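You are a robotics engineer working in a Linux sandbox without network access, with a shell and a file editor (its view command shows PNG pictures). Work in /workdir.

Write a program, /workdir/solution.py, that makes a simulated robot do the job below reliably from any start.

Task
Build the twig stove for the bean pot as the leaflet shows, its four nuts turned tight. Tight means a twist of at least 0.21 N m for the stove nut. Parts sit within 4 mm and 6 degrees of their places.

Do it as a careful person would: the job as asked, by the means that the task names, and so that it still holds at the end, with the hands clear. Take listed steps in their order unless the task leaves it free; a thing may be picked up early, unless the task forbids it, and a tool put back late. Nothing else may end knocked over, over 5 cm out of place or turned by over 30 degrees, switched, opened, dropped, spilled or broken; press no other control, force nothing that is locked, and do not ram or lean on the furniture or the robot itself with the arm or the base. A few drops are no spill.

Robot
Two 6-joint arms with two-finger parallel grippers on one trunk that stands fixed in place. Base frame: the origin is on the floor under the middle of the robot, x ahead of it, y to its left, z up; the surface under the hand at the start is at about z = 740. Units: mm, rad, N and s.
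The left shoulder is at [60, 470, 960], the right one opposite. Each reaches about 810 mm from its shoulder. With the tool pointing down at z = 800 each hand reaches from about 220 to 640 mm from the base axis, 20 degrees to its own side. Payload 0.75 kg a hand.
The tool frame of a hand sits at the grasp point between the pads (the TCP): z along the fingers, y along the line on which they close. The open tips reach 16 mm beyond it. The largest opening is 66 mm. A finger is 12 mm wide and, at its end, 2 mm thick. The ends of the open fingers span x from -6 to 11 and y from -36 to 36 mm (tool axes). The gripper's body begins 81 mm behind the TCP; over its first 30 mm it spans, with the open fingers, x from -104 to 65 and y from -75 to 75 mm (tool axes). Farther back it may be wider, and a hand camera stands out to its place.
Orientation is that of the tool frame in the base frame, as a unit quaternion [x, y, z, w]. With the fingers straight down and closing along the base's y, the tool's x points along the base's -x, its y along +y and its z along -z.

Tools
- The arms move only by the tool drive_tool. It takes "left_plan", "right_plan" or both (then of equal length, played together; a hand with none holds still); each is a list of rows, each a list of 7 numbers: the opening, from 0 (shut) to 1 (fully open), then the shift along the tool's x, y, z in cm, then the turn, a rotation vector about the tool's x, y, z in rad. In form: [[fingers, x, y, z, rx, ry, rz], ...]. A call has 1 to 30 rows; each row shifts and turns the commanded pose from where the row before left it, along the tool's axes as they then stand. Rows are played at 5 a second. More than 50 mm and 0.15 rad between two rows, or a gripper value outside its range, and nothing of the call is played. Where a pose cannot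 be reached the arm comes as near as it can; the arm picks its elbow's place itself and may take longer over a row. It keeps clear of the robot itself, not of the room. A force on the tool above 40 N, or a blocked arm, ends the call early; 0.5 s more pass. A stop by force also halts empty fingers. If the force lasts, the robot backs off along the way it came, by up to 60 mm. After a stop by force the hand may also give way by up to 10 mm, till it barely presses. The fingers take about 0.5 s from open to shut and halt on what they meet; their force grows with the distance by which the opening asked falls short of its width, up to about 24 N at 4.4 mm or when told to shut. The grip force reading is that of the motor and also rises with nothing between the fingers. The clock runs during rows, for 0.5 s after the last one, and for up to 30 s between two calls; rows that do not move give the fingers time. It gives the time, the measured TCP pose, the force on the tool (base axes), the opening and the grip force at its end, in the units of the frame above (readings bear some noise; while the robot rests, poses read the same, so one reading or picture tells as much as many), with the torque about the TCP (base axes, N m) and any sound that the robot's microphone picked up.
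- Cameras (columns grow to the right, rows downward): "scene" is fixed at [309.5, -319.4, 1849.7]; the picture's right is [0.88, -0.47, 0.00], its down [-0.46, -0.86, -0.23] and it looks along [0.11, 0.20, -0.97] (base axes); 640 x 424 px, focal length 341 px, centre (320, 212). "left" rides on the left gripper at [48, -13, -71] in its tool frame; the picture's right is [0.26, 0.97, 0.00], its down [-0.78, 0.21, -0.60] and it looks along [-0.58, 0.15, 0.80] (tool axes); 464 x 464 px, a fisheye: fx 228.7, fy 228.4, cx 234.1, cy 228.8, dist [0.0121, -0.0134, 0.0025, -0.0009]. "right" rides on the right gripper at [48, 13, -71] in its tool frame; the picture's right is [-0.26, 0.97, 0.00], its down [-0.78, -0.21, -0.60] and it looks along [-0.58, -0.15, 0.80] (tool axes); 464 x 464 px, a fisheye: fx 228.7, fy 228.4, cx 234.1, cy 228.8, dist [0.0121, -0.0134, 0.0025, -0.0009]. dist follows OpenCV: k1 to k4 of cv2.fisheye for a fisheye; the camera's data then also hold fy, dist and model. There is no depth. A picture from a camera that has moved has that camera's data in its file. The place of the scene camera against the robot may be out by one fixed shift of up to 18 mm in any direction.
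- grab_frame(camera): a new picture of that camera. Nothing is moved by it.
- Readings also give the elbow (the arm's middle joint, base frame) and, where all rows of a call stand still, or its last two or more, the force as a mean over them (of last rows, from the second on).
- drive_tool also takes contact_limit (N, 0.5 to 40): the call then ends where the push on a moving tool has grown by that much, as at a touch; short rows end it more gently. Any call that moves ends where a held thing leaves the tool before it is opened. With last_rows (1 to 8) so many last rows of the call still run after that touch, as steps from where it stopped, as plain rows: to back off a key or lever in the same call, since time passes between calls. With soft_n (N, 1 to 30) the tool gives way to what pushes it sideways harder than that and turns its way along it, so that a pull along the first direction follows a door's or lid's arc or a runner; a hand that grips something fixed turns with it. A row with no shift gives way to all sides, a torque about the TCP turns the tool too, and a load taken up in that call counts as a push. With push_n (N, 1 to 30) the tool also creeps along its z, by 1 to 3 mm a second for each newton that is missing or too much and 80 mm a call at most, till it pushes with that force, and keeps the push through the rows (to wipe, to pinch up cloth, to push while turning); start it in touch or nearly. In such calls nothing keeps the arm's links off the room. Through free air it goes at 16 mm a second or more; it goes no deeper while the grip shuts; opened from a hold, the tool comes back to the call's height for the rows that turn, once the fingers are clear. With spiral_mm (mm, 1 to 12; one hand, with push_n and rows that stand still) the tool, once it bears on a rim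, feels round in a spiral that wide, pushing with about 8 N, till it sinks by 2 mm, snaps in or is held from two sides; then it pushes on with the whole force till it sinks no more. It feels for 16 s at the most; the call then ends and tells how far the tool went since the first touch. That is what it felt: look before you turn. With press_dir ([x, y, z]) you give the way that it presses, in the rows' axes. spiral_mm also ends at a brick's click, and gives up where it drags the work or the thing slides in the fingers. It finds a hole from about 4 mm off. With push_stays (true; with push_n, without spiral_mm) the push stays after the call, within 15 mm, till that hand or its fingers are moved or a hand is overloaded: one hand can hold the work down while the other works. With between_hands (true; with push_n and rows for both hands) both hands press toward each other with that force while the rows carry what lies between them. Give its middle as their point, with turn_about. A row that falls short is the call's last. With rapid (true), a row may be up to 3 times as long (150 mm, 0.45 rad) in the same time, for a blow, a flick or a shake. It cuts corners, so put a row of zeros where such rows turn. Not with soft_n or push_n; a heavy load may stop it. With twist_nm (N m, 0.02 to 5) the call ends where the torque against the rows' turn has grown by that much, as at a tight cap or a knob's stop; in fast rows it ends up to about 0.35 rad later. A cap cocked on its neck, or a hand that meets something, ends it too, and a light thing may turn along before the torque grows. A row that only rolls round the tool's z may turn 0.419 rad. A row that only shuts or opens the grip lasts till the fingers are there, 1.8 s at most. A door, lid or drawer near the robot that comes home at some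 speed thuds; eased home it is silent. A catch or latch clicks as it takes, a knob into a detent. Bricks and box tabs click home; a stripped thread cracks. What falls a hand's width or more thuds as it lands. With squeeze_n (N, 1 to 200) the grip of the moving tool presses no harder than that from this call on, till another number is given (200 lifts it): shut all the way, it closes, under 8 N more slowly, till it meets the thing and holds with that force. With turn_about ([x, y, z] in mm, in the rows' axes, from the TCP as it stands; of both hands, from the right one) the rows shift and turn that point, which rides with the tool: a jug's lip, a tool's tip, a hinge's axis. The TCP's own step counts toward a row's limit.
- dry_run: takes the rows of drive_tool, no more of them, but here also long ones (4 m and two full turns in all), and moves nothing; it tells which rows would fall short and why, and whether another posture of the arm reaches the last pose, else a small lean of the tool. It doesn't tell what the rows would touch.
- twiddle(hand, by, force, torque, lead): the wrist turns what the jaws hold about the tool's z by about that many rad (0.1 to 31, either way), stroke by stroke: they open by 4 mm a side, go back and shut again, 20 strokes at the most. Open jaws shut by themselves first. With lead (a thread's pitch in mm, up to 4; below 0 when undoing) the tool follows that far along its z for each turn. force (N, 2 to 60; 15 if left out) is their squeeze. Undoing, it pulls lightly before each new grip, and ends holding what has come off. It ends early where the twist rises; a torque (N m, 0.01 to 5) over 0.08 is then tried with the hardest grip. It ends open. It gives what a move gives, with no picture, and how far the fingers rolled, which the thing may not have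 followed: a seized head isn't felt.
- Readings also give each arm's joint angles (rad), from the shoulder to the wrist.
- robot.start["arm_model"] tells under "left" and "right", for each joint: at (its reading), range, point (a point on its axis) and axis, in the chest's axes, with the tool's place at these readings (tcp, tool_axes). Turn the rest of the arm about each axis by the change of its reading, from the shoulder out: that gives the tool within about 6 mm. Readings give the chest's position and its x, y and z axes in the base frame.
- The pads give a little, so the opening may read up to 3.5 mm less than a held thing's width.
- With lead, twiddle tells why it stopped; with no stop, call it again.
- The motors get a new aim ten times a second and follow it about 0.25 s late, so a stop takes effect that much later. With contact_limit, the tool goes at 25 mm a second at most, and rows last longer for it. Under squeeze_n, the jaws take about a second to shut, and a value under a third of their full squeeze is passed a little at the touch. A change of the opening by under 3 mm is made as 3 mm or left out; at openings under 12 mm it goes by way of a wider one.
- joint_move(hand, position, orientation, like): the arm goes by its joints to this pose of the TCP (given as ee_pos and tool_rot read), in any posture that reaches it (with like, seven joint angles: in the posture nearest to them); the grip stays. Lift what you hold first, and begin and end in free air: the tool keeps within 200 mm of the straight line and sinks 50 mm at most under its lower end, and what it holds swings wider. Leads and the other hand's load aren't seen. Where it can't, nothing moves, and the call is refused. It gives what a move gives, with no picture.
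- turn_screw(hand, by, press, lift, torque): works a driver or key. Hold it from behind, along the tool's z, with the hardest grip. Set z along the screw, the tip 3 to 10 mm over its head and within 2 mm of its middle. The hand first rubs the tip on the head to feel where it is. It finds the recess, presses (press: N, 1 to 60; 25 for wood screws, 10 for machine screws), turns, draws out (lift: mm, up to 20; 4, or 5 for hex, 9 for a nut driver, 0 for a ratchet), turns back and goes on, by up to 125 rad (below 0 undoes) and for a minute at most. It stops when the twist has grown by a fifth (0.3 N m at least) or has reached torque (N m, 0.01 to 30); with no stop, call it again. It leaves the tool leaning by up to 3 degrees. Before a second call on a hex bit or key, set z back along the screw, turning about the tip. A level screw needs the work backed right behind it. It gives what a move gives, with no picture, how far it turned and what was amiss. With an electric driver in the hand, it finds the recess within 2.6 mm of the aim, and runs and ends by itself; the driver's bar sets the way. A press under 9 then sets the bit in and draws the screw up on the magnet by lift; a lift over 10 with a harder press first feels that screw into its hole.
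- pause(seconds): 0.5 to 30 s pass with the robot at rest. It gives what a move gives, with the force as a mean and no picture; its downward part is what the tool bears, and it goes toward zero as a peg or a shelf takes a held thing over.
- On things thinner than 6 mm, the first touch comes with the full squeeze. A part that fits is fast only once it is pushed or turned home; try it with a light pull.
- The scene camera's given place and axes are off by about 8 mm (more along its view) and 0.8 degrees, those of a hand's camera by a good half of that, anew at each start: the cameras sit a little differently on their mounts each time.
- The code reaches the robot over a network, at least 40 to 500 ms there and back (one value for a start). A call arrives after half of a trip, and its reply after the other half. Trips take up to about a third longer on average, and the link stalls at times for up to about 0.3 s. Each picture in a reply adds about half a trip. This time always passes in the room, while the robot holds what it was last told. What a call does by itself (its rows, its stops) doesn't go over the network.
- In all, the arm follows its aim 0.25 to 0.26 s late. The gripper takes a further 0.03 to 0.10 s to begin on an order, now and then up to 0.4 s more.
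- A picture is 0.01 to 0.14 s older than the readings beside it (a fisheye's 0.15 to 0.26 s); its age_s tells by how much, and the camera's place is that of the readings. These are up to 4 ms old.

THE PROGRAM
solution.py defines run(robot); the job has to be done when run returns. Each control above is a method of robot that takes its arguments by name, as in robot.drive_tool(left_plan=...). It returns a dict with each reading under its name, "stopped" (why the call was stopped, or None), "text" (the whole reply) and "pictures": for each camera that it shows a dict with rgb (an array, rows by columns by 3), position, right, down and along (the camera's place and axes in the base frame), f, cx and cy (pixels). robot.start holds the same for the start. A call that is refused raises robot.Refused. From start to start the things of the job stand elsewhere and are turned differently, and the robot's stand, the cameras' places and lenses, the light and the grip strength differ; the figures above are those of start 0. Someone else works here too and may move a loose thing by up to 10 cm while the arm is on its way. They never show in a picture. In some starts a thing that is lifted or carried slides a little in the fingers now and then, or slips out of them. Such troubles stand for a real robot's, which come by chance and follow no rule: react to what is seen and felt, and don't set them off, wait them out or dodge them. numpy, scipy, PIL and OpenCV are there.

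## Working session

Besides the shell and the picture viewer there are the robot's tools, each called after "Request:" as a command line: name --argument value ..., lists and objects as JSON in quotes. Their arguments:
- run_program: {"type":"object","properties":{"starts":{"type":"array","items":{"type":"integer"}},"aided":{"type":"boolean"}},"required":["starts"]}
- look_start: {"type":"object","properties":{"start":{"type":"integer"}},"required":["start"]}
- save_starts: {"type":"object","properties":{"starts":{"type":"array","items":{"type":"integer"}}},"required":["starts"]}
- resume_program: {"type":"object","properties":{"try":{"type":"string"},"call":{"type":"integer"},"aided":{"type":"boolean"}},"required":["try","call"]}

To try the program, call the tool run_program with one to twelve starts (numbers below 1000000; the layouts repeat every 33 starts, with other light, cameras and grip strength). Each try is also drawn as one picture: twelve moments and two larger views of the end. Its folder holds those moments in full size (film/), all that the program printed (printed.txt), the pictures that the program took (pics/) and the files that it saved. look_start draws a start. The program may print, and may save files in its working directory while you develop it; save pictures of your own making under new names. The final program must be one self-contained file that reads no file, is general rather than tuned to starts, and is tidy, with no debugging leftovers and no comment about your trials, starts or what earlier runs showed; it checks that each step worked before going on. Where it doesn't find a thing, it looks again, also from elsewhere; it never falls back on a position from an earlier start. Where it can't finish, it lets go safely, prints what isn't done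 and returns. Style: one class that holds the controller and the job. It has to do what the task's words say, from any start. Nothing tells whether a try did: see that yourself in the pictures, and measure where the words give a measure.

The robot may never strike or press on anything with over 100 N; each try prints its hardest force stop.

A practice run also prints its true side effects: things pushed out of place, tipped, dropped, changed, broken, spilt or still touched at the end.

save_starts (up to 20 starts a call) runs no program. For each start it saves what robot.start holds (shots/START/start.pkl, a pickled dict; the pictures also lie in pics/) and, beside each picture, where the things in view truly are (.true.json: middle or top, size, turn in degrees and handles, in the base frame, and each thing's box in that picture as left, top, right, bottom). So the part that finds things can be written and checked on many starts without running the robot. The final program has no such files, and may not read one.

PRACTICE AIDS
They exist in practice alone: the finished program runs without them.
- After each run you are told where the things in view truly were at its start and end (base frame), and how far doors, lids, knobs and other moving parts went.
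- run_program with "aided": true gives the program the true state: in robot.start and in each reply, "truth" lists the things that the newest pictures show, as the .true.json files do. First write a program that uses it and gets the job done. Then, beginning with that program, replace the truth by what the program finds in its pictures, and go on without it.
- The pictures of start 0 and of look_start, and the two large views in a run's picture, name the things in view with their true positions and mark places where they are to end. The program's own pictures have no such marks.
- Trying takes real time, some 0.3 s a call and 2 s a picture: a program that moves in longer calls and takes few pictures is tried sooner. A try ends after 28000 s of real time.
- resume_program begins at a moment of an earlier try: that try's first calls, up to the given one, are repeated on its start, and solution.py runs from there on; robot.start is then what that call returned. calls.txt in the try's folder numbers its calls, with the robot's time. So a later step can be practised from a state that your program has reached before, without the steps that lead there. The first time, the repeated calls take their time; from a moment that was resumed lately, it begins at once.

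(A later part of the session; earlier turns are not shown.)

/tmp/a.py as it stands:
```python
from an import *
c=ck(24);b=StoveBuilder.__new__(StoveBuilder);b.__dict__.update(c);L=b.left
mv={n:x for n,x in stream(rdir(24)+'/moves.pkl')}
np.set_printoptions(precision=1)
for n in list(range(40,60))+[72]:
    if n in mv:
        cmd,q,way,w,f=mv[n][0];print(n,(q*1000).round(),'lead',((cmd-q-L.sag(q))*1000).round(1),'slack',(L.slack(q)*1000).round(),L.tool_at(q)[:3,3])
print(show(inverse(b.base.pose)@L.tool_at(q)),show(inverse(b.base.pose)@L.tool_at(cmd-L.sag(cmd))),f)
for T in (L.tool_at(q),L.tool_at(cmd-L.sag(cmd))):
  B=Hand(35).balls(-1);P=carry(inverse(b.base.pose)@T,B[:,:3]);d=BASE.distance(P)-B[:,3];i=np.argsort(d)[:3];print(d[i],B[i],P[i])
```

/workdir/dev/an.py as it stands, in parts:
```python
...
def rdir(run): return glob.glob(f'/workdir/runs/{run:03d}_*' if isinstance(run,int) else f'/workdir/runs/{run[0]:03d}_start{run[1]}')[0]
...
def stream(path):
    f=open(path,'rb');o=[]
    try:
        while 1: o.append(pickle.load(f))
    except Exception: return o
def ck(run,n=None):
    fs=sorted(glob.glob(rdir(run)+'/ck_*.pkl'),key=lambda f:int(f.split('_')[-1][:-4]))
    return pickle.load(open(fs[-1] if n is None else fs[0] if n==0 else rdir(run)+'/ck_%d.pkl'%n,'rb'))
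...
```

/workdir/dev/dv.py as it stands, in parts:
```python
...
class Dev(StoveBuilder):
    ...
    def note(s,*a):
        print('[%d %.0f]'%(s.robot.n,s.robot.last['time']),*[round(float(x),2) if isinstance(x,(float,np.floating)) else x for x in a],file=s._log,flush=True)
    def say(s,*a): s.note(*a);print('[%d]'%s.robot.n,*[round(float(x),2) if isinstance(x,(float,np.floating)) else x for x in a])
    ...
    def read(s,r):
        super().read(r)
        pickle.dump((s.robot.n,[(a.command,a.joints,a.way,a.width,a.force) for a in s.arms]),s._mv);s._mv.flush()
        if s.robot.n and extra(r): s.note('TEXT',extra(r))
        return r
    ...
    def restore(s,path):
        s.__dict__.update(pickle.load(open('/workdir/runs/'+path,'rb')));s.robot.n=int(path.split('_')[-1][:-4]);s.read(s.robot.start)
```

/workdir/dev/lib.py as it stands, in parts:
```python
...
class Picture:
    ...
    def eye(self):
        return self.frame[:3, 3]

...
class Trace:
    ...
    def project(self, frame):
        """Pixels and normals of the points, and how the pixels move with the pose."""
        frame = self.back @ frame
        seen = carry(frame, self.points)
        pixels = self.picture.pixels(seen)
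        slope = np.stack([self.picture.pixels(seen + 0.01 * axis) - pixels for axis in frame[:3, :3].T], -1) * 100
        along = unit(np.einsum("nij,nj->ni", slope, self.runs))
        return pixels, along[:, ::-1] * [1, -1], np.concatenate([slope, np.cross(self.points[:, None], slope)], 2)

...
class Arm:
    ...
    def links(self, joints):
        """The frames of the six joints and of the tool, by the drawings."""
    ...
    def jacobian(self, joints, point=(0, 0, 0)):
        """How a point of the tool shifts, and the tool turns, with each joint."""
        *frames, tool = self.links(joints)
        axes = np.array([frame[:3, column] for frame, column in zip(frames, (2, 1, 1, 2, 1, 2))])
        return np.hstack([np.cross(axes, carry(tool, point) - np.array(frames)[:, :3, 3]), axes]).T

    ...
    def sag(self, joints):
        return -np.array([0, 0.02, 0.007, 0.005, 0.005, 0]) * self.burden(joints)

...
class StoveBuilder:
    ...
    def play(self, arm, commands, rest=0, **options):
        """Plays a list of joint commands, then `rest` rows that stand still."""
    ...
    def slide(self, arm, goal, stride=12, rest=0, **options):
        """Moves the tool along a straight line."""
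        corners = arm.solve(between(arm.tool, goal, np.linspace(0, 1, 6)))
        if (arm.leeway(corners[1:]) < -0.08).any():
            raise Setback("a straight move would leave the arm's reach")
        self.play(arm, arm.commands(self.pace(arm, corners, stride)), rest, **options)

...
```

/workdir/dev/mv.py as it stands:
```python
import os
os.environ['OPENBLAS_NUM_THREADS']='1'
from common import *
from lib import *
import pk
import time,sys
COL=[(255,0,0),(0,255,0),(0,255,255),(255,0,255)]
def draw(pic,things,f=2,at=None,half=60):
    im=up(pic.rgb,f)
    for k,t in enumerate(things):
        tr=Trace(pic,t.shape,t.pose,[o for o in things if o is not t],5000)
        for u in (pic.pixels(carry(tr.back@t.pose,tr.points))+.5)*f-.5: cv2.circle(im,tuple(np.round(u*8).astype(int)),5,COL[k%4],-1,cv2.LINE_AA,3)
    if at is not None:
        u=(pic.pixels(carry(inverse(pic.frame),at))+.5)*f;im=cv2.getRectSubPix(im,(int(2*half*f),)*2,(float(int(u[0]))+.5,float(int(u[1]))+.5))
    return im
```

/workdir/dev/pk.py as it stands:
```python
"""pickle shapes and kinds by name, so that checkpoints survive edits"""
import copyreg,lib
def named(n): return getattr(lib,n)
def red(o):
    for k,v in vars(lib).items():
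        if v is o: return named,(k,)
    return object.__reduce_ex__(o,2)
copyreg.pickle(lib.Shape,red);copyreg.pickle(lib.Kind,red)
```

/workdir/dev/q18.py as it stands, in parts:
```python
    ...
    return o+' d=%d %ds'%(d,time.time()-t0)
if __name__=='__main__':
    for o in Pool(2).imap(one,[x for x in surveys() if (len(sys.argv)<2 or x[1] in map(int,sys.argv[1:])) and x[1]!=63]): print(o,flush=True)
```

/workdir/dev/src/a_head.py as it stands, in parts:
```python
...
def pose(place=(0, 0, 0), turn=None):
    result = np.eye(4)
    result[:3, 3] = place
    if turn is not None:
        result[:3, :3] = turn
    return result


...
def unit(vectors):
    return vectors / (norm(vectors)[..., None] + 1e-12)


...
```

View /workdir/view/a.png

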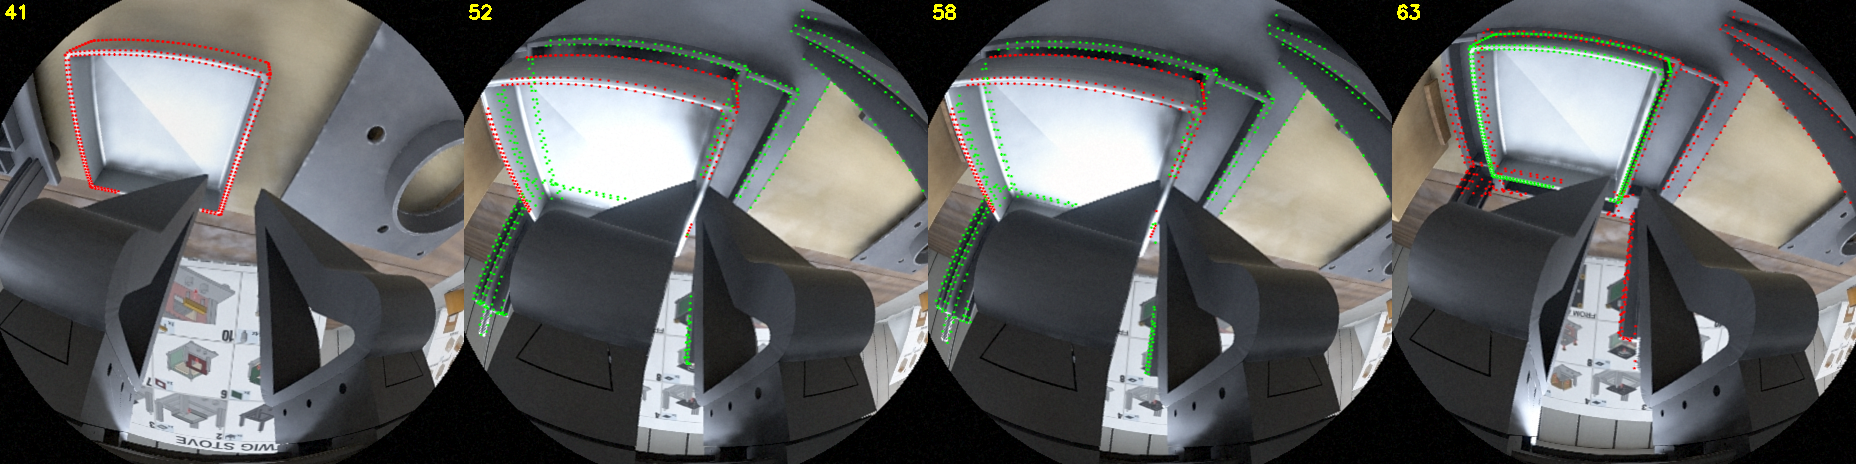

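```bash
cd /workdir/dev; python - < /tmp/a.py
```

```text
40 [ -745.   655.  1499.   349.   782. -1012.] lead [-1.7 21.1 -0.   1.6 -3.7  3.4] slack [ 2. 16.  8.  3.  4.  2.] [480.9 149.5 810.7]
42 [ -741.   670.  1499.   333.   771. -1000.] lead [ 4.6 23.  -4.8 -5.4 -2.1  5.3] slack [ 2. 16.  8.  3.  4.  2.] [479.7 149.5 802.2]
43 [ -737.   713.  1517.   351.   724. -1025.] lead [ 2.2 24.7 -4.1 -2.6  0.4  3.1] slack [ 2. 16.  7.  3.  4.  2.] [478.1 154.3 776.9]
44 [ -739.   724.  1496.   346.   731. -1021.] lead [ -2.5  16.  -12.4  -6.    3.7   4.2] slack [ 2. 16.  7.  3.  4.  2.] [480.6 150.2 776.9]
45 [ -739.   720.  1497.   344.   731. -1019.] lead [ -2.9 -13.8  -0.1   3.5   3.5   2.2] slack [ 2. 16.  7.  3.  4.  2.] [480.4 149.9 778.4]
46 [ -739.   717.  1499.   354.   728. -1019.] lead [ -3.1 -14.5  -1.2   2.6  -2.1  -2. ] slack [ 2. 16.  7.  3.  4.  2.] [481.6 150.4 779.9]
47 [ -740.   717.  1499.   356.   728. -1023.] lead [ -2.3 -14.   -1.1   0.4  -2.    2. ] slack [ 2. 16.  7.  3.  4.  2.] [481.7 150.1 780.3]
48 [ -742.   682.  1498.   346.   759. -1011.] lead [  0.2 -13.7 -16.6  -8.1   8.8  10. ] slack [ 2. 16.  8.  3.  4.  2.] [481.  149.2 797.2]
50 [ -999.  1025.   698.   318.  1267. -1127.] lead [ 0.4 18.1 -0.8  2.  -4.  -2.1] slack [ 2. 18.  8.  4.  4.  2.] [444.1 -15.1 832.8]
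51 [ -999.  1037.   700.   319.  1255. -1129.] lead [ 0.3 12.7  6.8  2.4 -7.2 -4.9] slack [ 2. 18.  8.  4.  4.  2.] [444.3 -15.4 825.2]
53 [ -999.  1022.   777.   339.  1169. -1150.] lead [ -0.4 -26.1  16.8   5.7 -11.8 -10.1] slack [ 2. 18.  8.  4.  4.  2.] [445.9 -14.9 813.1]
54 [-1000.  1011.   795.   337.  1168. -1159.] lead [ -1.1 -19.2  -0.9  -1.6   5.2  -4.4] slack [ 2. 18.  8.  4.  4.  2.] [444.  -12.9 813.9]
55 [-1000.  1010.   778.   335.  1162. -1154.] lead [ -1.7 -18.4  -1.9   0.6  -7.5  -2.1] slack [ 2. 18.  8.  4.  4.  2.] [446.6 -17.6 819.7]
56 [ -999.  1009.   806.   339.  1158. -1157.] lead [-2.5 14.7 -7.2  4.2  6.9 -2.8] slack [ 2. 18.  8.  4.  4.  2.] [443.9 -12.2 811.7]
57 [-1000.  1010.   790.   335.  1162. -1157.] lead [ -3.   13.4 -14.6   0.8   2.   -3.2] slack [ 2. 18.  8.  4.  4.  2.] [445.  -15.3 816. ]
59 [-1011.  1043.   759.   363.  1175. -1180.] lead [  0.2  21.1 -21.3  -1.    9.3   2.5] slack [ 2. 18.  8.  4.  4.  2.] [444.5 -17.4 807. ]
72 [-871. 1128.  406. -251. 1396.  653.] lead [  -0.4  -68.8  162.6  -19.8 -177.6   47.4] slack [ 2. 18.  8.  3.  4.  2.] [435.7 -49.7 861. ]
[ -8.9   8.5 108.5 117.6 118.6 -24.3] [ -3.1  -0.3 105.4 114.4 114.6 -24.8] [-6.2  7.4 -2. ]
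[32.8 36.7 37.3] [[ 16.  -33.5 -54.   16. ]
 [ 12.7 -33.2 -38.5   9.8]
 [ 10.   64.  -87.   15. ]] [[-39.3  41.9 156.1]
 [-39.9  33.5 142.6]
 [ 60.2  47.  182.7]]
[35.  36.4 36.9] [[ 16.  -33.5 -54.   16. ]
 [ 10.   64.  -87.   15. ]
 [ 10.  -64.  -87.   15. ]] [[-36.   36.2 148.8]
 [ 61.9  43.9 180.1]
 [-66.1  44.  181.8]]
```

```bash
cd /workdir; cat > solution.py <<'E'
import sys
sys.path.insert(0,'/workdir/dev')
from dv import *
def run(robot):
    b=Dev(robot);b.restore('024_start36/ck_51.pkl');a=b.left
    b.slide(a,pose((-10,10,25))@a.tool,rest=3)
    q0=a.joints.copy();c0=a.command.copy()
    def rep(t): b.note(t,((a.command-a.sag(q0)-q0)*1000).round().astype(int),((a.joints-q0)*1000).round(1),a.force)
    rep('0')
    def step(j,d,t='',rest=0):
        b.play(a,[a.command+np.eye(6)[j]*d/1000],rest);rep(t)
    step(2,-40,'big');step(2,0,'zero');b.read(b.robot.pause(seconds=1));rep('pause');step(2,0,'zero3',3)
    for d in [-3]*3+[3]*8+[-3]*6: step(2,d,'e')
    for d in [5]*9+[-5]*10: step(1,d,'s')
    step(1,30,'S');step(1,0);step(1,-30,'S');step(1,0)
    for d in [3]*5+[-3]*5: step(4,d,'p')
    b.say(q0)
E
```

```text
(no output)
```

Request:
resume_program --try "024_start36" --call 51

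```text
start 36: the program ran to its end; ended at 164 s after 55 calls; force stops 0; side effects: stove ash pan is still touched; picture: runs/025_start36/film.png
truly, at the start (base frame, mm): stove base middle [419.0, -58.0, 821.0], turned -90.0 degrees; ash pan middle [477.0, 107.0, 763.0], turned -90.0 degrees; fire grate middle [352.0, 107.0, 766.0], turned -90.0 degrees; fire brick middle [462.0, -188.0, 795.0], turned 0.0 degrees; fire brick middle [462.0, -236.0, 795.0], turned 0.0 degrees; fire brick middle [462.0, -284.0, 795.0], turned 0.0 degrees; stove wall middle [457.0, -451.0, 801.0], turned 0.0 degrees; stove wall middle [457.0, -411.0, 801.0], turned 0.0 degrees; stove wall middle [457.0, -371.0, 801.0], turned 0.0 degrees; stove front middle [457.0, -331.0, 801.0], turned 0.0 degrees; stove top middle [442.0, 270.0, 771.0], turned -90.0 degrees; pot rest middle [355.0, -171.0, 774.0], turned 176.0 degrees; pot rest middle [338.0, -506.0, 749.0], turned -170.0 degrees; pot rest middle [215.0, -172.0, 762.0], turned 117.0 degrees; pot rest middle [215.0, -409.0, 762.0], turned 107.0 degrees; twig bar middle [360.0, -240.0, 770.0], turned -109.0 degrees
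truly, at the end (base frame, mm): stove base middle [419.0, -58.0, 821.0], turned -90.0 degrees; ash pan middle [437.0, -56.0, 855.0], turned -90.0 degrees; fire grate middle [352.0, 107.0, 766.0], turned -90.0 degrees; fire brick middle [462.0, -188.0, 795.0], turned 0.0 degrees; fire brick middle [462.0, -236.0, 795.0], turned 0.0 degrees; fire brick middle [462.0, -284.0, 795.0], turned 0.0 degrees; stove wall middle [457.0, -451.0, 801.0], turned 0.0 degrees; stove wall middle [457.0, -411.0, 801.0], turned 0.0 degrees; stove wall middle [457.0, -371.0, 801.0], turned 0.0 degrees; stove front middle [457.0, -331.0, 801.0], turned 0.0 degrees; stove top middle [442.0, 270.0, 771.0], turned -90.0 degrees; pot rest middle [355.0, -171.0, 774.0], turned 176.0 degrees; pot rest middle [338.0, -506.0, 749.0], turned -170.0 degrees; pot rest middle [215.0, -172.0, 762.0], turned 117.0 degrees; pot rest middle [215.0, -409.0, 762.0], turned 107.0 degrees; twig bar middle [360.0, -240.0, 770.0], turned -109.0 degrees
[106] [-1.    0.93  0.83  0.32  1.23 -1.14]
```

```bash
cd /workdir; cut -d']' -f2- runs/025*/log.txt | tr -s ' '
```

```text
 0 [ -3 -20 1 7 -1 -5] [0. 0. 0. 0. 0. 0.] [ 10. -15.8 -3.3]
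 big [ -3 -20 -39 7 -1 -5] [ -0.4 -0.7 -25.3 4.8 -2. -3. ] [ 2.5 -2.4 -5.3]
 zero [ -3 -20 -39 7 -1 -5] [ -0.3 -1.1 -27.9 4.8 -2.4 -3. ] [ 2.2 -2.6 -5.5]
 pause [ -3 -20 -39 7 -1 -5] [ -0.7 -2. -29.6 4.8 -2.6 -3. ] [ 1.5 -0.7 -4.7]
 zero3 [ -3 -20 -39 7 -1 -5] [ -0.7 -3.1 -29.7 4.9 -2.7 -3. ] [ 2.4 -3.3 -4.5]
 e [ -3 -20 -42 7 -1 -5] [ -0.6 -3.5 -34.7 4.8 -1.5 -3. ] [-0.7 0.6 -5.4]
 e [ -3 -20 -45 7 -1 -5] [ -0.8 -3.4 -42. 4.8 4.2 -3. ] [-1.6 1.6 -4.9]
 e [ -3 -20 -48 7 -1 -5] [ -2.1 -4.1 -40.5 9. -1. -7. ] [ 7.2 -11.2 -1.6]
 e [ -3 -20 -45 7 -1 -5] [ -2.3 -4.8 -34.9 8.9 -7. -8. ] [ 11.1 -16.6 -4.1]
 e [ -3 -20 -42 7 -1 -5] [ -2.1 -7.2 -30.6 4.9 -8.5 -8. ] [ 8.7 -13. -2.8]
 e [ -3 -20 -39 7 -1 -5] [ -2.2 -6.5 -33. 4.9 -0.3 -7. ] [-0.7 3.1 -5.8]
 e [ -3 -20 -36 7 -1 -5] [ -2.3 -7.1 -32.3 5.1 -1.3 -7. ] [ 10.3 -15.8 -3.1]
 e [ -3 -20 -33 7 -1 -5] [ -2.1 -8.1 -29.9 5. -4.4 -7. ] [ 9.4 -14.3 -2.4]
 e [ -3 -20 -30 7 -1 -5] [ -2.1 -8.3 -29.9 5. -4.3 -7. ] [ 8.6 -13. -2.5]
 e [ -3 -20 -27 7 -1 -5] [ -1.7 -8.9 -16.9 5.1 -7. -7. ] [ 10.3 -15.1 -2.3]
 e [ -3 -20 -24 7 -1 -5] [ -1.8 -9.2 -17. 5.1 0.1 -5. ] [ 0.4 0.2 -4.7]
 e [ -3 -20 -27 7 -1 -5] [ -2. -9.5 -22.3 5. 3.4 -5. ] [-1.7 3. -5. ]
 e [ -3 -20 -30 7 -1 -5] [ -2.4 -9.9 -22.3 6.9 3.6 -5. ] [ 4.8 -6.6 -2.4]
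 e [ -3 -20 -33 7 -1 -5] [ -2.5 -9.8 -29.6 6.9 6.3 -5. ] [-3.1 3.6 -4.5]
 e [ -3 -20 -36 7 -1 -5] [ -2.7 -10.2 -31.4 6.8 6.7 -5. ] [-2. 4.5 -4. ]
 e [ -3 -20 -39 7 -1 -5] [ -2.8 -10.1 -32.6 2.7 7.4 -5. ] [-2.9 2.4 -3.5]
 e [ -3 -20 -42 7 -1 -5] [ -2.6 -11.3 -32.8 4.9 0.9 -7. ] [ 2.7 -4.9 -3.7]
 s [ -3 -15 -42 7 -1 -5] [ -3. -11.8 -32.1 6.6 -1.2 -8. ] [ 0.6 0. -2.9]
 s [ -3 -10 -42 7 -1 -5] [ -2.9 -11.8 -27.3 6.6 -6.4 -8. ] [ 7.1 -10.6 -1.3]
 s [ -3 -5 -42 7 -1 -5] [ -2.8 -12.1 -24.9 6.7 -7.8 -8. ] [-0.5 -0.2 -1.7]
 s [ -3 0 -42 7 -1 -5] [ -2.9 -11.3 -27.6 6.7 -5. -8. ] [-4.9 7.7 -2.2]
 s [ -3 5 -42 7 -1 -5] [ -2.9 -12. -30.8 6.7 -1.8 -8. ] [ 3.4 -3.7 1.2]
 s [ -3 10 -42 7 -1 -5] [ -3.2 -6. -32.7 6.6 -0.2 -8. ] [-8.3 13.1 -2.6]
 s [ -3 15 -42 7 -1 -5] [ -3.2 -5. -33.6 6.7 -0.7 -8. ] [ 0.6 -1.7 1.2]
 s [ -3 20 -42 7 -1 -5] [ -3.2 -3.3 -32.9 6.6 -1.7 -8. ] [-1.9 2.5 2.4]
 s [ -3 25 -42 7 -1 -5] [ -3.4 6.5 -31.5 6.6 -3.3 -7. ] [-7.8 11.6 -1.6]
 s [ -3 20 -42 7 -1 -5] [ -3. 9.1 -31.2 6.7 -5.3 -7. ] [ 3.3 -7. 0.3]
 s [ -3 15 -42 7 -1 -5] [ -3.1 9.7 -32.4 6.6 -2.3 -7. ] [-2.9 4.6 -2.1]
 s [ -3 10 -42 7 -1 -5] [ -3.5 9.8 -32.7 8.5 -3.2 -7. ] [ 7.1 -10.6 -1.2]
 s [ -3 5 -42 7 -1 -5] [ -3.6 9.3 -32.3 8.5 -1.5 -7. ] [-0.2 0.5 -4.2]
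 s [ -3 0 -42 7 -1 -5] [ -2.3 9. -32.7 4.9 -4.7 -5. ] [ 8.8 -15.2 -2.6]
 s [ -3 -5 -42 7 -1 -5] [ -1.3 8.8 -32.9 2.6 -4.9 -5. ] [ 5.8 -9. -4.2]
 s [ -3 -10 -42 7 -1 -5] [ -1.7 7.6 -32.8 4.5 -2.1 -5. ] [ 7. -11.8 -4. ]
 s [ -3 -15 -42 7 -1 -5] [ -1.3 5. -33.1 4.6 -3.2 -5. ] [ 4.7 -6.4 -5.4]
 s [ -3 -20 -42 7 -1 -5] [ -1.5 -6.4 -28.6 8.5 -6.9 -7. ] [ 10.4 -16.2 -3.2]
 s [ -3 -25 -42 7 -1 -5] [ -2.2 -7.9 -28.5 8.9 -1.1 -7. ] [ 0.6 -1.1 -5.6]
 S [ -3 5 -42 7 -1 -5] [ -2.8 -8.5 -29.2 9.8 -7.5 -10. ] [ 3.6 -5.4 0.8]
 [ -3 5 -42 7 -1 -5] [ -2.9 -8.3 -29.1 9.7 -7.5 -8. ] [ 2.1 -4.6 0.5]
 S [ -3 -25 -42 7 -1 -5] [ -2.8 -8.6 -30.9 4.7 -0.2 -5. ] [ 0.2 0.5 -5.4]
 [ -3 -25 -42 7 -1 -5] [ -2.9 -8.9 -32.1 4.6 0.9 -5. ] [-0.1 -0.2 -5.4]
 p [ -3 -25 -42 7 2 -5] [ -2.9 -9.4 -32.4 4.7 0.8 -5. ] [ 5. -7.6 -5. ]
 p [ -3 -25 -42 7 5 -5] [ -3. -11.3 -30.2 4.7 -0.5 -5. ] [ 9.5 -15.9 -3.3]
 p [ -3 -25 -42 7 8 -5] [ -2.6 -12.5 -27.7 4.7 -3.5 -5. ] [ 8. -12.5 -3.9]
 p [ -3 -25 -42 7 11 -5] [ -2.4 -17.1 -19.8 5. -3.8 -5. ] [ 10.8 -17.5 -3.1]
 p [ -3 -25 -42 7 14 -5] [ -2.7 -17.4 -26.8 4.9 10.3 -1. ] [-1.4 2.9 -5.5]
 p [ -3 -25 -42 7 11 -5] [ -2.5 -17.5 -36.8 4.9 15.4 0. ] [ 1.8 -4. -2.6]
 p [ -3 -25 -42 7 8 -5] [ -2.9 -17.9 -36.8 6.9 13.6 0. ] [ 1. 0.1 -3.8]
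 p [ -3 -25 -42 7 5 -5] [ -2.9 -18.5 -36.6 2.8 10. 0. ] [ 5. -7.2 -2. ]
 p [ -3 -25 -42 7 2 -5] [ -3. -18.4 -34.4 4.6 2.3 -1. ] [ 4.4 -6.4 -2.4]
 p [ -3 -25 -42 7 -1 -5] [ -3.3 -18.5 -38.1 4.6 3.7 -1. ] [-2.6 5.1 -4.5]
 [-1. 0.93 0.83 0.32 1.23 -1.14]
```

```bash
cd /workdir/dev; head -c 700 ../runs/025*/calls.txt; tail -2 ../runs/025*/calls.txt | cut -c1-400; cat > /tmp/a.py <<'E'
from an import *
c=ck(24,51);L=c['left']
mv={n:x for n,x in stream(rdir(25)+'/moves.pkl')}
np.set_printoptions(precision=2)
for n,k,kw,r in stream(rdir(25)+'/replies.pkl'):
    cmd,q,way,w,f=mv[n][0];tau=L.jacobian(q).T@np.r_[f/1000,r['left_torque']]
    if n>73: print(n,((cmd-q)*1000).round(),-tau)
print(r['text'])
E
python - < /tmp/a.py
```

```text
1 1.5 s joint_move
2 3.6 s joint_move
3 3.9 s grab_frame
4 10.0 s drive_tool
5 10.2 s grab_frame
6 12.3 s drive_tool
7 12.4 s grab_frame
8 15.4 s drive_tool
9 15.5 s grab_frame
10 22.3 s drive_tool
11 23.4 s drive_tool
12 23.5 s grab_frame
13 26.0 s drive_tool
14 26.2 s grab_frame
15 29.1 s drive_tool
16 29.2 s grab_frame
17 32.0 s drive_tool
18 32.1 s grab_frame
19 35.9 s drive_tool
20 40.3 s drive_tool
21 40.6 s grab_frame
22 43.5 s drive_tool
23 43.7 s grab_frame
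24 50.5 s drive_tool
25 54.4 s drive_tool
26 54.5 s grab_frame
27 56.9 s drive_tool
28 57.0 s grab_frame
29 62.8 s drive_tool
30 62.9 s grab_frame
31 66.4 s drive_tool
32 66.6 s grab_frame
33 69.5 s drive_tool
34 69.7 s grab_fram105 162.6 s drive_tool
106 163.5 s drive_tool
74 [ -0. -28. -18.   2.  -0.   3.] [-0.25 -1.58 -0.74  0.12  0.12  0.02]
75 [ -0. -23. -22.   1.   5.   3.] [ 0.54  0.2   2.27 -0.03  2.18 -0.01]
76 [ -0. -18. -25.   1.   6.   3.] [ 0.33 -1.   -0.54  0.23 -0.01  0.01]
77 [ -0. -14. -22.   1.   3.   3.] [-0.46 -2.16 -2.78  0.17 -1.75 -0.08]
78 [ -0.  -8. -19.   1.   0.   3.] [-0.3   0.97  1.31 -0.28  0.74 -0.02]
79 [  0.  -9. -17.   2.  -1.   3.] [-0.88 -2.99 -4.33  0.22 -2.96 -0.05]
80 [  0.  -5. -16.   1.  -1.   3.] [ 0.29  0.64  0.54 -0.03  0.12 -0.02]
81 [  0.  -2. -17.   1.   0.   3.] [-0.03  1.09  0.02 -0.08 -0.58 -0.02]
82 [  0.  -7. -18.   1.   2.   2.] [-0.54 -2.36 -3.73  0.19 -2.64 -0.06]
83 [ -0. -14. -18.   1.   4.   2.] [ 1.02  0.73  1.64  0.11  1.25 -0.05]
84 [ -0. -20. -17.   2.   1.   2.] [-0.3  -1.7  -1.82  0.2  -0.95  0.01]
85 [  0. -25. -17.  -0.   2.   2.] [ 0.52  0.43  2.41 -0.05  2.22  0.01]
86 [  0. -29. -17.  -0.  -0.   2.] [-0.02 -2.45 -1.35  0.26 -0.05 -0.01]
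87 [ -1. -34. -17.   3.   3.   0.] [ 1.47  0.09  3.07 -0.    3.13 -0.05]
88 [ -2. -39. -17.   6.   3.   0.] [ 0.62 -1.34  1.2   0.19  2.01  0.02]
89 [ -1. -43. -17.   4.   1.   0.] [ 1.01 -1.16  1.71  0.18  2.34  0.02]
90 [ -2. -45. -17.   4.   2.   0.] [ 0.19 -2.33  0.2   0.17  1.49  0.02]
91 [ -2. -39. -21.  -0.   5.   2.] [ 1.11 -0.21  3.23  0.08  3.46 -0.01]
92 [ -1. -42. -21.  -1.  -0.   2.] [ 0.2  -3.15 -1.45  0.33  0.21 -0.03]
93 [ -0. -12. -20.  -2.   6.   5.] [ 0.22  0.9   1.55 -0.18  1.04  0.01]
94 [ -0. -12. -21.  -2.   6.   3.] [ 0.65  0.6   1.13 -0.03  0.79 -0.01]
95 [ -0. -42. -19.   3.  -1.   0.] [-0.21 -3.19 -1.75  0.14 -0.1  -0.05]
96 [ -0. -41. -18.   4.  -2.   0.] [ 0.19 -3.11 -1.61  0.29  0.03 -0.03]
97 [ -0. -41. -17.   3.   1.   0.] [ 0.53 -2.07  0.53  0.08  1.71 -0.05]
98 [ -0. -39. -19.   3.   5.   0.] [ 1.38 -0.43  2.96  0.05  3.28 -0.03]
99 [ -1. -38. -22.   3.  11.   0.] [ 0.9  -0.87  2.2   0.15  2.84  0.01]
100 [ -1. -33. -30.   3.  14.   0.] [ 1.34 -0.13  3.51  0.08  3.66  0.01]
101 [ -0. -33. -23.   3.   3.  -4.] [-0.36 -3.48 -2.41  0.26 -0.63 -0.01]
102 [ -1. -33. -13.   3.  -5.  -5.] [ 0.58 -1.39 -0.09  0.27  0.56  0.01]
103 [ -0. -32. -13.   1.  -6.  -5.] [-0.58 -2.39 -1.29  0.15 -0.19  0.03]
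104 [ -0. -32. -13.   5.  -6.  -5.] [ 0.26 -0.67  1.07 -0.12  1.37 -0.04]
105 [ -0. -32. -15.   4.  -1.  -4.] [ 0.26 -0.95  0.76  0.09  1.22 -0.01]
106 [  0. -32. -12.   4.  -5.  -4.] [-0.63 -3.11 -2.65  0.27 -1.11  0.02]
time: 163.5
left_ee_pos: [439.4, -13.2, 868.9]
left_tool_rot: [-0.03, 0.982, -0.009, 0.186]
left_ft_force: [-2.6, 5.1, -4.5]
left_torque: [-0.17, -0.04, -0.05]
left_width: 2.2
left_finger_force: 33.0
left_joint angles: [1.004, 0.913, 0.0, 0.796, -0.328, 1.236, 1.141]
left_elbow: [207.2, 238.9, 1096.2]
right_ee_pos: [354.5, -453.9, 967.4]
right_tool_rot: [0.001, 1.0, 0.001, 0.007]
right_ft_force: [0.9, 1.1, 0.2]
right_torque: [-0.02, 0.02, 0.02]
right_width: 65.9
right_finger_force: 0.1
right_joint angles: [0.054, -0.166, 0.0, 2.072, 0.0, 1.223, 0.054]
right_elbow: [68.8, -470.0, 1265.9]
left joints allow a turn about the tool's z of: [4.189, -1.92]
chest position: [-0.0, 0.2, 960.1]
chest axes: [[1.0, 0.0, 0.0], [0.0, 1.0, 0.0], [0.0, 0.0, 1.0]]
```

```bash
cd /workdir; cat > solution.py <<'E'
import sys
sys.path.insert(0,'/workdir/dev')
from dv import *
def run(robot):
    b=Dev(robot);b.restore('024_start36/ck_51.pkl')
    b.slide(b.left,pose((-10,10,25))@b.left.tool,rest=3)
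    for a in (b.right,b.left):
      for j,pre,d,n in ((5,15,1,22),(4,15,1,22),(0,6,.5,16),(2,-25,-1,22)):
        b.play(a,[a.command+np.eye(6)[j]*pre/1000],2);q0=a.joints.copy();o=[]
        for i in range(n): b.play(a,[a.command+np.eye(6)[j]*d/1000]);o.append((a.joints-q0)*1000)
        o=np.array(o);b.note(a.side,j,d)
        for k in range(6):
            if k==j or np.abs(o[:,k]).max()>1.5: b.note('  ',k,' '.join('%.1f'%x for x in o[:,k]))
E
```

```text
(no output)
```

Request:
resume_program --try "024_start36" --call 51

```text
start 36: the program ran to its end; ended at 267 s after 173 calls; force stops 0; side effects: stove ash pan is still touched; picture: runs/026_start36/film.png
truly, at the start (base frame, mm): stove base middle [419.0, -58.0, 821.0], turned -90.0 degrees; ash pan middle [477.0, 107.0, 763.0], turned -90.0 degrees; fire grate middle [352.0, 107.0, 766.0], turned -90.0 degrees; fire brick middle [462.0, -188.0, 795.0], turned 0.0 degrees; fire brick middle [462.0, -236.0, 795.0], turned 0.0 degrees; fire brick middle [462.0, -284.0, 795.0], turned 0.0 degrees; stove wall middle [457.0, -451.0, 801.0], turned 0.0 degrees; stove wall middle [457.0, -411.0, 801.0], turned 0.0 degrees; stove wall middle [457.0, -371.0, 801.0], turned 0.0 degrees; stove front middle [457.0, -331.0, 801.0], turned 0.0 degrees; stove top middle [442.0, 270.0, 771.0], turned -90.0 degrees; pot rest middle [355.0, -171.0, 774.0], turned 176.0 degrees; pot rest middle [338.0, -506.0, 749.0], turned -170.0 degrees; pot rest middle [215.0, -172.0, 762.0], turned 117.0 degrees; pot rest middle [215.0, -409.0, 762.0], turned 107.0 degrees; twig bar middle [360.0, -240.0, 770.0], turned -109.0 degrees
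truly, at the end (base frame, mm): stove base middle [419.0, -58.0, 821.0], turned -90.0 degrees; ash pan middle [438.0, -43.0, 853.0], turned -90.0 degrees; fire grate middle [352.0, 107.0, 766.0], turned -90.0 degrees; fire brick middle [462.0, -188.0, 795.0], turned 0.0 degrees; fire brick middle [462.0, -236.0, 795.0], turned 0.0 degrees; fire brick middle [462.0, -284.0, 795.0], turned 0.0 degrees; stove wall middle [457.0, -451.0, 801.0], turned 0.0 degrees; stove wall middle [457.0, -411.0, 801.0], turned 0.0 degrees; stove wall middle [457.0, -371.0, 801.0], turned 0.0 degrees; stove front middle [457.0, -331.0, 801.0], turned 0.0 degrees; stove top middle [442.0, 270.0, 771.0], turned -90.0 degrees; pot rest middle [355.0, -171.0, 774.0], turned 176.0 degrees; pot rest middle [338.0, -506.0, 749.0], turned -170.0 degrees; pot rest middle [215.0, -172.0, 762.0], turned 117.0 degrees; pot rest middle [215.0, -409.0, 762.0], turned 107.0 degrees; twig bar middle [360.0, -240.0, 770.0], turned -109.0 degrees
```

```bash
cd /workdir; cut -d']' -f2- runs/026*/log.txt | tr -s ' '
```

```text
 right 5 1
 0 -5.1 -5.1 -5.1 -5.1 -5.1 -5.1 -5.1 -5.1 -5.5 -5.6 -4.6 -4.7 -5.3 -6.0 -6.0 -6.0 -5.8 -5.8 -7.9 -8.3 -5.8 -5.6
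 1 0.1 0.1 -0.1 -0.1 -0.1 -0.5 -0.5 -0.6 -0.7 -0.5 0.1 0.0 -0.1 -1.0 -1.0 -1.0 -0.9 -1.4 -1.2 -1.4 -1.4 -1.7
 2 -0.5 -0.5 -0.3 -0.3 -0.3 0.2 0.2 -0.1 -0.4 -0.5 -1.5 -1.8 -2.1 -1.8 -1.8 -1.8 -1.8 -1.4 -1.3 -1.3 -1.4 -1.4
 3 -0.1 -0.1 -0.1 -0.1 -0.1 -0.1 -0.1 -0.1 -0.3 -0.4 -1.8 -1.8 -0.2 -0.7 -0.7 -0.7 -0.5 -0.5 -0.5 -0.9 -2.5 -2.4
 4 -0.4 -0.4 -0.2 -0.2 -0.2 -0.9 -0.9 -1.0 0.9 0.7 2.2 2.1 2.0 2.7 2.7 2.7 0.7 0.0 -0.0 0.1 2.0 2.1
 5 0.0 0.0 0.0 0.0 0.0 0.0 0.0 0.0 7.0 7.0 7.0 7.0 10.0 10.0 12.0 12.0 12.0 12.0 12.0 12.0 24.0 24.0
 right 4 1
 0 0.0 0.0 0.0 0.0 0.0 0.0 0.0 -0.2 -0.2 -0.2 -0.4 -0.4 -0.4 -0.4 -0.6 -0.6 -0.6 -4.1 -4.1 -4.1 -2.5 -2.5
 2 0.0 -0.1 0.1 0.1 0.3 0.5 0.7 1.8 1.2 1.2 1.4 1.0 1.0 1.0 0.9 1.2 1.2 1.1 1.1 1.3 1.3 2.0
 3 0.0 -0.0 0.0 0.0 0.0 0.0 0.0 3.9 3.9 3.9 3.8 3.8 3.8 3.8 3.6 3.6 3.6 4.9 3.9 3.9 3.7 3.7
 4 0.0 0.1 0.3 0.3 0.6 0.7 0.9 5.7 6.5 6.5 8.7 9.4 9.4 9.4 10.6 11.1 11.1 14.9 14.9 15.1 15.1 14.5
 5 0.0 0.0 0.0 0.0 0.0 0.0 0.0 0.0 0.0 0.0 0.0 0.0 0.0 0.0 -1.0 -1.0 -1.0 -7.0 -7.0 -7.0 -3.0 -3.0
 right 0 0.5
 0 0.2 0.2 0.3 0.3 1.2 1.4 1.4 1.4 1.4 0.7 1.2 6.1 6.1 7.7 7.7 7.9
 4 -0.0 0.1 4.9 4.8 4.8 4.8 4.5 4.5 4.8 4.7 4.7 4.9 5.1 5.0 5.0 5.0
 5 -2.0 -2.0 -3.0 -3.0 -3.0 -3.0 -3.0 -3.0 -3.0 -3.0 -3.0 -3.0 -3.0 -3.0 -3.0 -3.0
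 right 2 -1
 0 -0.0 0.3 0.2 0.8 0.6 0.6 1.4 1.6 1.6 1.6 1.1 1.1 4.5 5.8 5.8 5.7 5.2 5.2 4.3 4.3 4.2 4.4
 2 0.2 -4.4 -4.6 -9.1 -9.6 -10.0 -15.9 -16.4 -16.7 -16.9 -18.4 -18.7 -19.7 -20.0 -20.8 -21.3 -22.0 -22.8 -24.8 -26.0 -28.6 -29.1
 3 -0.0 0.2 0.2 0.5 0.4 0.4 0.3 0.4 0.4 0.4 0.1 0.0 -3.0 -3.5 -3.5 -3.5 -3.8 -3.9 -3.1 -3.2 -3.2 -3.1
 4 -1.3 -1.6 -1.8 -0.7 1.0 1.0 2.6 2.8 2.7 2.6 3.1 3.1 -0.5 -0.7 -0.1 -0.4 -0.2 -0.5 0.3 0.5 1.3 1.0
 5 0.0 0.0 0.0 0.0 0.0 0.0 2.0 2.0 2.0 2.0 2.0 2.0 7.0 9.0 9.0 9.0 9.0 9.0 6.0 6.0 6.0 6.0
 left 5 1
 1 -0.1 -0.1 -0.5 -1.3 -0.9 -1.2 -1.1 -1.2 -1.5 -1.5 -1.5 -1.5 -1.6 -1.4 -1.5 -1.6 -1.5 -2.0 -2.0 -2.2 -1.7 -2.1
 2 0.1 0.3 1.2 2.6 2.6 3.1 3.1 3.3 3.4 3.4 3.4 3.4 3.6 2.7 2.4 1.9 1.4 3.4 3.4 3.4 2.6 3.2
 4 0.2 0.3 -0.6 -1.2 -1.4 -1.8 -1.8 -1.6 -1.3 -1.3 -1.3 -1.3 -1.1 1.9 1.6 2.2 1.7 -1.0 -1.0 -0.9 -0.1 -0.3
 5 7.0 7.0 7.0 7.0 7.0 14.0 14.0 14.0 14.0 14.0 14.0 21.0 21.0 21.0 21.0 21.0 21.0 26.0 26.0 26.0 26.0 26.0
 left 4 1
 1 -0.1 -0.2 -0.3 -1.2 -1.4 -1.4 -1.4 -1.5 -1.5 -2.5 -2.5 -1.4 -1.4 -1.9 -2.2 -2.4 -2.2 -2.4 -2.7 -3.2 -3.2 -3.4
 2 0.2 0.1 0.3 0.6 0.6 0.6 0.6 0.6 0.6 2.1 2.1 -9.1 -3.2 3.6 10.7 12.1 11.4 11.4 11.3 11.8 11.4 11.2
 4 0.2 2.2 2.4 12.2 12.3 12.3 12.3 12.4 12.4 11.4 11.4 22.6 19.5 16.6 12.8 16.4 17.5 17.6 17.6 19.4 24.0 23.9
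 5 0.0 0.0 0.0 4.0 4.0 4.0 4.0 4.0 4.0 4.0 4.0 2.0 2.0 2.0 0.0 0.0 0.0 0.0 0.0 0.0 0.0 0.0
 left 0 0.5
 0 0.0 0.2 0.8 1.2 1.2 1.4 1.4 2.0 2.0 2.7 3.3 3.8 3.9 3.8 3.9 3.9
 1 0.0 -0.2 -0.4 -0.5 -0.6 -0.6 -0.6 -1.5 -1.5 -1.8 -1.4 -1.1 -0.6 -0.5 -0.6 -0.8
 2 -0.3 -0.5 -1.0 -0.9 -0.9 -0.9 -0.9 0.3 0.3 1.2 0.5 -1.4 -2.6 -2.8 -2.6 -2.6
 4 -0.3 -0.3 -0.8 -0.7 -0.6 -0.6 -0.6 1.2 1.2 0.1 -0.9 1.2 1.7 1.5 1.7 1.8
 5 0.0 0.0 2.0 2.0 2.0 2.0 2.0 2.0 2.0 2.0 4.0 2.0 2.0 2.0 2.0 2.0
 left 2 -1
 0 0.3 0.5 0.5 1.0 1.2 1.3 1.4 1.3 1.5 1.5 1.9 1.9 2.0 2.0 2.1 1.6 1.5 1.5 1.5 1.4 1.7 1.5
 1 -0.6 -0.6 -0.7 -0.2 -0.4 -0.8 -1.0 -1.0 -1.6 -1.2 -1.8 -2.2 -2.5 -2.7 -2.4 -2.0 -2.3 -2.7 -2.8 -2.9 -3.0 -2.9
 2 -8.5 -8.8 -8.8 -14.2 -15.1 -16.2 -16.4 -15.7 -14.7 -15.6 -15.3 -14.0 -13.8 -13.8 -15.7 -16.8 -18.4 -18.4 -18.7 -18.9 -19.2 -24.4
 4 0.8 0.5 0.6 1.9 3.2 3.3 2.1 0.9 -0.3 0.5 -3.8 -6.3 -6.0 -5.9 -2.9 -3.2 -2.6 -2.5 -2.7 -2.9 -3.1 -1.4
 5 0.0 0.0 2.0 3.0 3.0 3.0 -2.0 -2.0 -2.0 -2.0 -2.0 -2.0 -2.0 -2.0 -2.0 -2.0 -2.0 -2.0 -2.0 -2.0 -2.0 0.0
```

```bash
cd /workdir; sed -i 's/((5,15,1,22),(4,15,1,22),(0,6,.5,16),(2,-25,-1,22))/((5,15,20,12),(5,15,4,14),(4,15,20,8),(0,6,10,6))/; s/o.append((a.joints-q0)\*1000)/o.append((a.joints-q0)*1000-np.eye(6)[j]*d*(i+1))/; s/pose((-10,10,25))/pose((-30,30,120))/' solution.py
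```

```text
(no output)
```

Request:
resume_program --try "024_start36" --call 51

```text
start 36: the program ran to its end; ended at 197 s after 89 calls; force stops 0; side effects: stove ash pan is still touched; picture: runs/027_start36/film.png
truly, at the start (base frame, mm): stove base middle [419.0, -58.0, 821.0], turned -90.0 degrees; ash pan middle [477.0, 107.0, 763.0], turned -90.0 degrees; fire grate middle [352.0, 107.0, 766.0], turned -90.0 degrees; fire brick middle [462.0, -188.0, 795.0], turned 0.0 degrees; fire brick middle [462.0, -236.0, 795.0], turned 0.0 degrees; fire brick middle [462.0, -284.0, 795.0], turned 0.0 degrees; stove wall middle [457.0, -451.0, 801.0], turned 0.0 degrees; stove wall middle [457.0, -411.0, 801.0], turned 0.0 degrees; stove wall middle [457.0, -371.0, 801.0], turned 0.0 degrees; stove front middle [457.0, -331.0, 801.0], turned 0.0 degrees; stove top middle [442.0, 270.0, 771.0], turned -90.0 degrees; pot rest middle [355.0, -171.0, 774.0], turned 176.0 degrees; pot rest middle [338.0, -506.0, 749.0], turned -170.0 degrees; pot rest middle [215.0, -172.0, 762.0], turned 117.0 degrees; pot rest middle [215.0, -409.0, 762.0], turned 107.0 degrees; twig bar middle [360.0, -240.0, 770.0], turned -109.0 degrees
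truly, at the end (base frame, mm): stove base middle [419.0, -58.0, 821.0], turned -90.0 degrees; ash pan middle [409.0, 33.0, 923.0], turned -102.0 degrees; fire grate middle [352.0, 107.0, 766.0], turned -90.0 degrees; fire brick middle [462.0, -188.0, 795.0], turned 0.0 degrees; fire brick middle [462.0, -236.0, 795.0], turned 0.0 degrees; fire brick middle [462.0, -284.0, 795.0], turned 0.0 degrees; stove wall middle [457.0, -451.0, 801.0], turned 0.0 degrees; stove wall middle [457.0, -411.0, 801.0], turned 0.0 degrees; stove wall middle [457.0, -371.0, 801.0], turned 0.0 degrees; stove front middle [457.0, -331.0, 801.0], turned 0.0 degrees; stove top middle [442.0, 270.0, 771.0], turned -90.0 degrees; pot rest middle [355.0, -171.0, 774.0], turned 176.0 degrees; pot rest middle [338.0, -506.0, 749.0], turned -170.0 degrees; pot rest middle [215.0, -172.0, 762.0], turned 117.0 degrees; pot rest middle [215.0, -409.0, 762.0], turned 107.0 degrees; twig bar middle [360.0, -240.0, 770.0], turned -109.0 degrees
```

```bash
cd /workdir; cut -d']' -f2- runs/027*/log.txt | tr -s ' '
```

```text
 right 5 20
 0 -4.6 -4.3 -4.6 -4.6 -4.6 -5.0 -4.8 -4.6 -4.6 -4.2 -4.7 -4.4
 1 -0.3 -0.5 -0.6 -1.0 -1.0 -1.0 -1.3 -1.1 -1.4 -1.7 -1.4 -1.2
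 3 0.3 0.4 0.3 0.3 0.3 -0.0 0.1 0.3 0.2 -1.5 -1.8 -1.6
 4 -0.1 0.1 0.0 -0.7 -0.7 1.4 1.5 1.2 -2.3 -2.2 0.4 0.2
 5 -6.0 -7.0 -6.0 -2.0 -8.0 4.0 -4.0 -7.0 -4.0 1.0 -2.0 -1.0
 right 5 4
 0 -1.0 -1.4 -1.2 -1.2 -1.2 -1.4 -1.2 -1.2 -1.9 -1.9 -2.1 -1.5 -1.5 -1.5
 4 -0.2 1.6 1.7 -0.6 -0.6 1.5 1.5 1.5 1.5 1.5 2.2 4.0 4.0 4.0
 5 -4.0 3.0 2.0 -2.0 3.0 1.0 2.0 -2.0 -3.0 -1.0 2.0 3.0 -1.0 -0.0
 right 4 20
 2 -0.5 -0.3 -0.3 0.1 -0.6 -0.5 -0.8 -2.1
 4 -9.8 -3.9 -8.0 -8.9 -6.8 -5.3 -1.6 -8.9
 5 0.0 0.0 0.0 0.0 3.0 -3.0 -2.0 -2.0
 right 0 10
 0 -0.5 0.1 0.1 -4.8 -6.4 -1.0
 3 -0.9 -1.1 -3.2 -3.9 -1.5 -2.0
 4 1.1 1.8 0.8 5.8 3.3 2.2
 5 2.0 3.0 5.0 -4.0 -4.0 3.0
 left 5 20
 1 -1.1 -1.2 -1.0 -2.2 -1.5 -1.9 -2.0 -1.7 -1.8 -2.3 -2.6 -2.8
 2 2.6 2.7 2.0 2.7 -7.4 -7.5 -5.6 -6.5 -6.7 0.7 0.7 0.7
 3 -0.1 -0.2 -0.1 -0.3 -2.0 -1.9 -2.1 -2.2 -2.2 -2.3 -2.4 -2.3
 4 -1.9 -1.7 0.5 1.8 7.3 4.4 6.4 7.3 7.1 1.9 4.9 5.0
 5 -2.0 4.0 3.0 1.0 3.0 1.0 4.0 5.0 5.0 1.0 -1.0 1.0
 left 5 4
 2 -4.1 -4.5 -4.8 -4.8 -6.0 -10.4 -9.5 -9.5 -8.9 -8.9 -8.9 -9.0 -8.5 -9.0
 4 1.6 5.3 5.2 5.2 5.8 7.4 6.5 6.5 5.4 5.4 5.4 5.2 4.0 3.3
 5 -2.0 3.0 -1.0 2.0 1.0 -3.0 -0.0 -4.0 -1.0 2.0 -2.0 -0.0 -3.0 2.0
 left 4 20
 1 -1.1 -1.2 -0.8 -1.6 -1.4 -2.0 -2.2 -2.0
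 2 1.0 0.8 0.5 6.2 5.8 6.1 6.3 5.8
 4 -3.4 -4.7 -8.2 -14.0 -11.5 -10.0 -15.6 -8.2
 5 -2.0 0.0 0.0 0.0 0.0 0.0 0.0 0.0
 left 0 10
 0 -0.5 1.5 2.4 2.2 1.5 2.9
 1 -0.8 -0.7 -0.4 -1.0 -1.8 -1.5
 2 5.7 5.3 4.7 5.7 10.9 9.1
 4 -5.8 -4.3 -5.1 -5.7 -8.1 -6.0
 5 0.0 -2.0 0.0 0.0 0.0 0.0
```

```bash
cd /workdir/dev; cat > q21.py <<'E'
from an import *
A=[Arm('left'),Arm('right')]
D=[]
for run in (26,27):
    mv=stream(rdir(run)+'/moves.pkl')
    for (n0,x0),(n,x) in zip(mv,mv[1:]):
        for s in (0,1):
            d=x[s][0]-x0[s][0]
            if (np.abs(d)>1e-9).sum()==1: j=np.abs(d).argmax();D.append((s,j,(run,s,j,round(d[j]*1e4)),x[s][0],x[s][1]))
keys=[d[2] for d in D];D=[d for d in D if keys.count(d[2])>3];keys=[d[2] for d in D]
seg=np.array([sorted(set(keys)).index(k) for k in keys])
T=np.array([A[d[0]].links(d[3])[-1] for d in D]);Ji=np.array([np.linalg.inv(A[d[0]].jacobian(d[3])) for d in D]);js=np.array([d[1] for d in D])
res=np.array([d[4]-d[3] for d in D])
def dm(x):
    x=x.copy()
    for s in set(seg): x[seg==s]-=x[seg==s].mean(0)
    return x
res=dm(res);R=Rotation.from_matrix(T[:,:3,:3])
def score(dp,dr):
    e=dm(np.einsum('nij,nj->ni',Ji,np.c_[dp,dr]));return (e*res).sum()/np.sqrt((e*e).sum()*(res*res).sum()+1e-30)
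q=lambda x,s:np.round(x/s)*s
def gs(M,i,j):
    a=unit(M[:,:,i]);b=unit(M[:,:,j]-a*(a*M[:,:,j]).sum(1,keepdims=True));o=np.zeros_like(M);o[:,:,i]=a;o[:,:,j]=b;k=3-i-j;o[:,:,k]=np.cross(o[:,:,(k+1)%3],o[:,:,(k+2)%3]);return Rotation.from_matrix(o)
H={'rotvec':lambda s:Rotation.from_rotvec(q(R.as_rotvec(),s)),'quat':lambda s:Rotation.from_quat(q(R.as_quat(),s)),'mat':lambda s:Rotation.from_matrix(q(R.as_matrix(),s)),
'xy':lambda s:gs(q(R.as_matrix(),s),0,1),'zx':lambda s:gs(q(R.as_matrix(),s),2,0),'zy':lambda s:gs(q(R.as_matrix(),s),2,1)}
for o in ('xyz','zyx','zyz'): H[o]=lambda s,o=o:Rotation.from_euler(o,q(R.as_euler(o),s))
steps=[.001,.002,.0025,.003,.004,.005,.006,.008,.01,.02,1/128,1/256,1/255,2/255,1/127,DEG/4,DEG/2,DEG*.3,DEG*.4,DEG,np.pi/512]
if __name__=='__main__':
  o=sorted([(round(score(np.zeros((len(D),3)),(f(s)*R.inv()).as_rotvec()),2),k,round(s,4)) for k,f in H.items() for s in steps])[::-1];print(o[:6])
  print([(s,round(score(q(T[:,:3,3],s)-T[:,:3,3],np.zeros((len(D),3))),2)) for s in (.5,1,2)])
E
python q21.py | sed 's/np.float64//g'
```

```text
[((0.24), 'zy', 0.02), ((0.23), 'zx', 0.02), ((0.2), 'quat', 0.0078), ((0.18), 'quat', 0.0078), ((0.16), 'quat', 0.006), ((0.14), 'quat', 0.008)]
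[(0.5, (-0.07)), (1, (-0.0)), (2, (0.05))]
```

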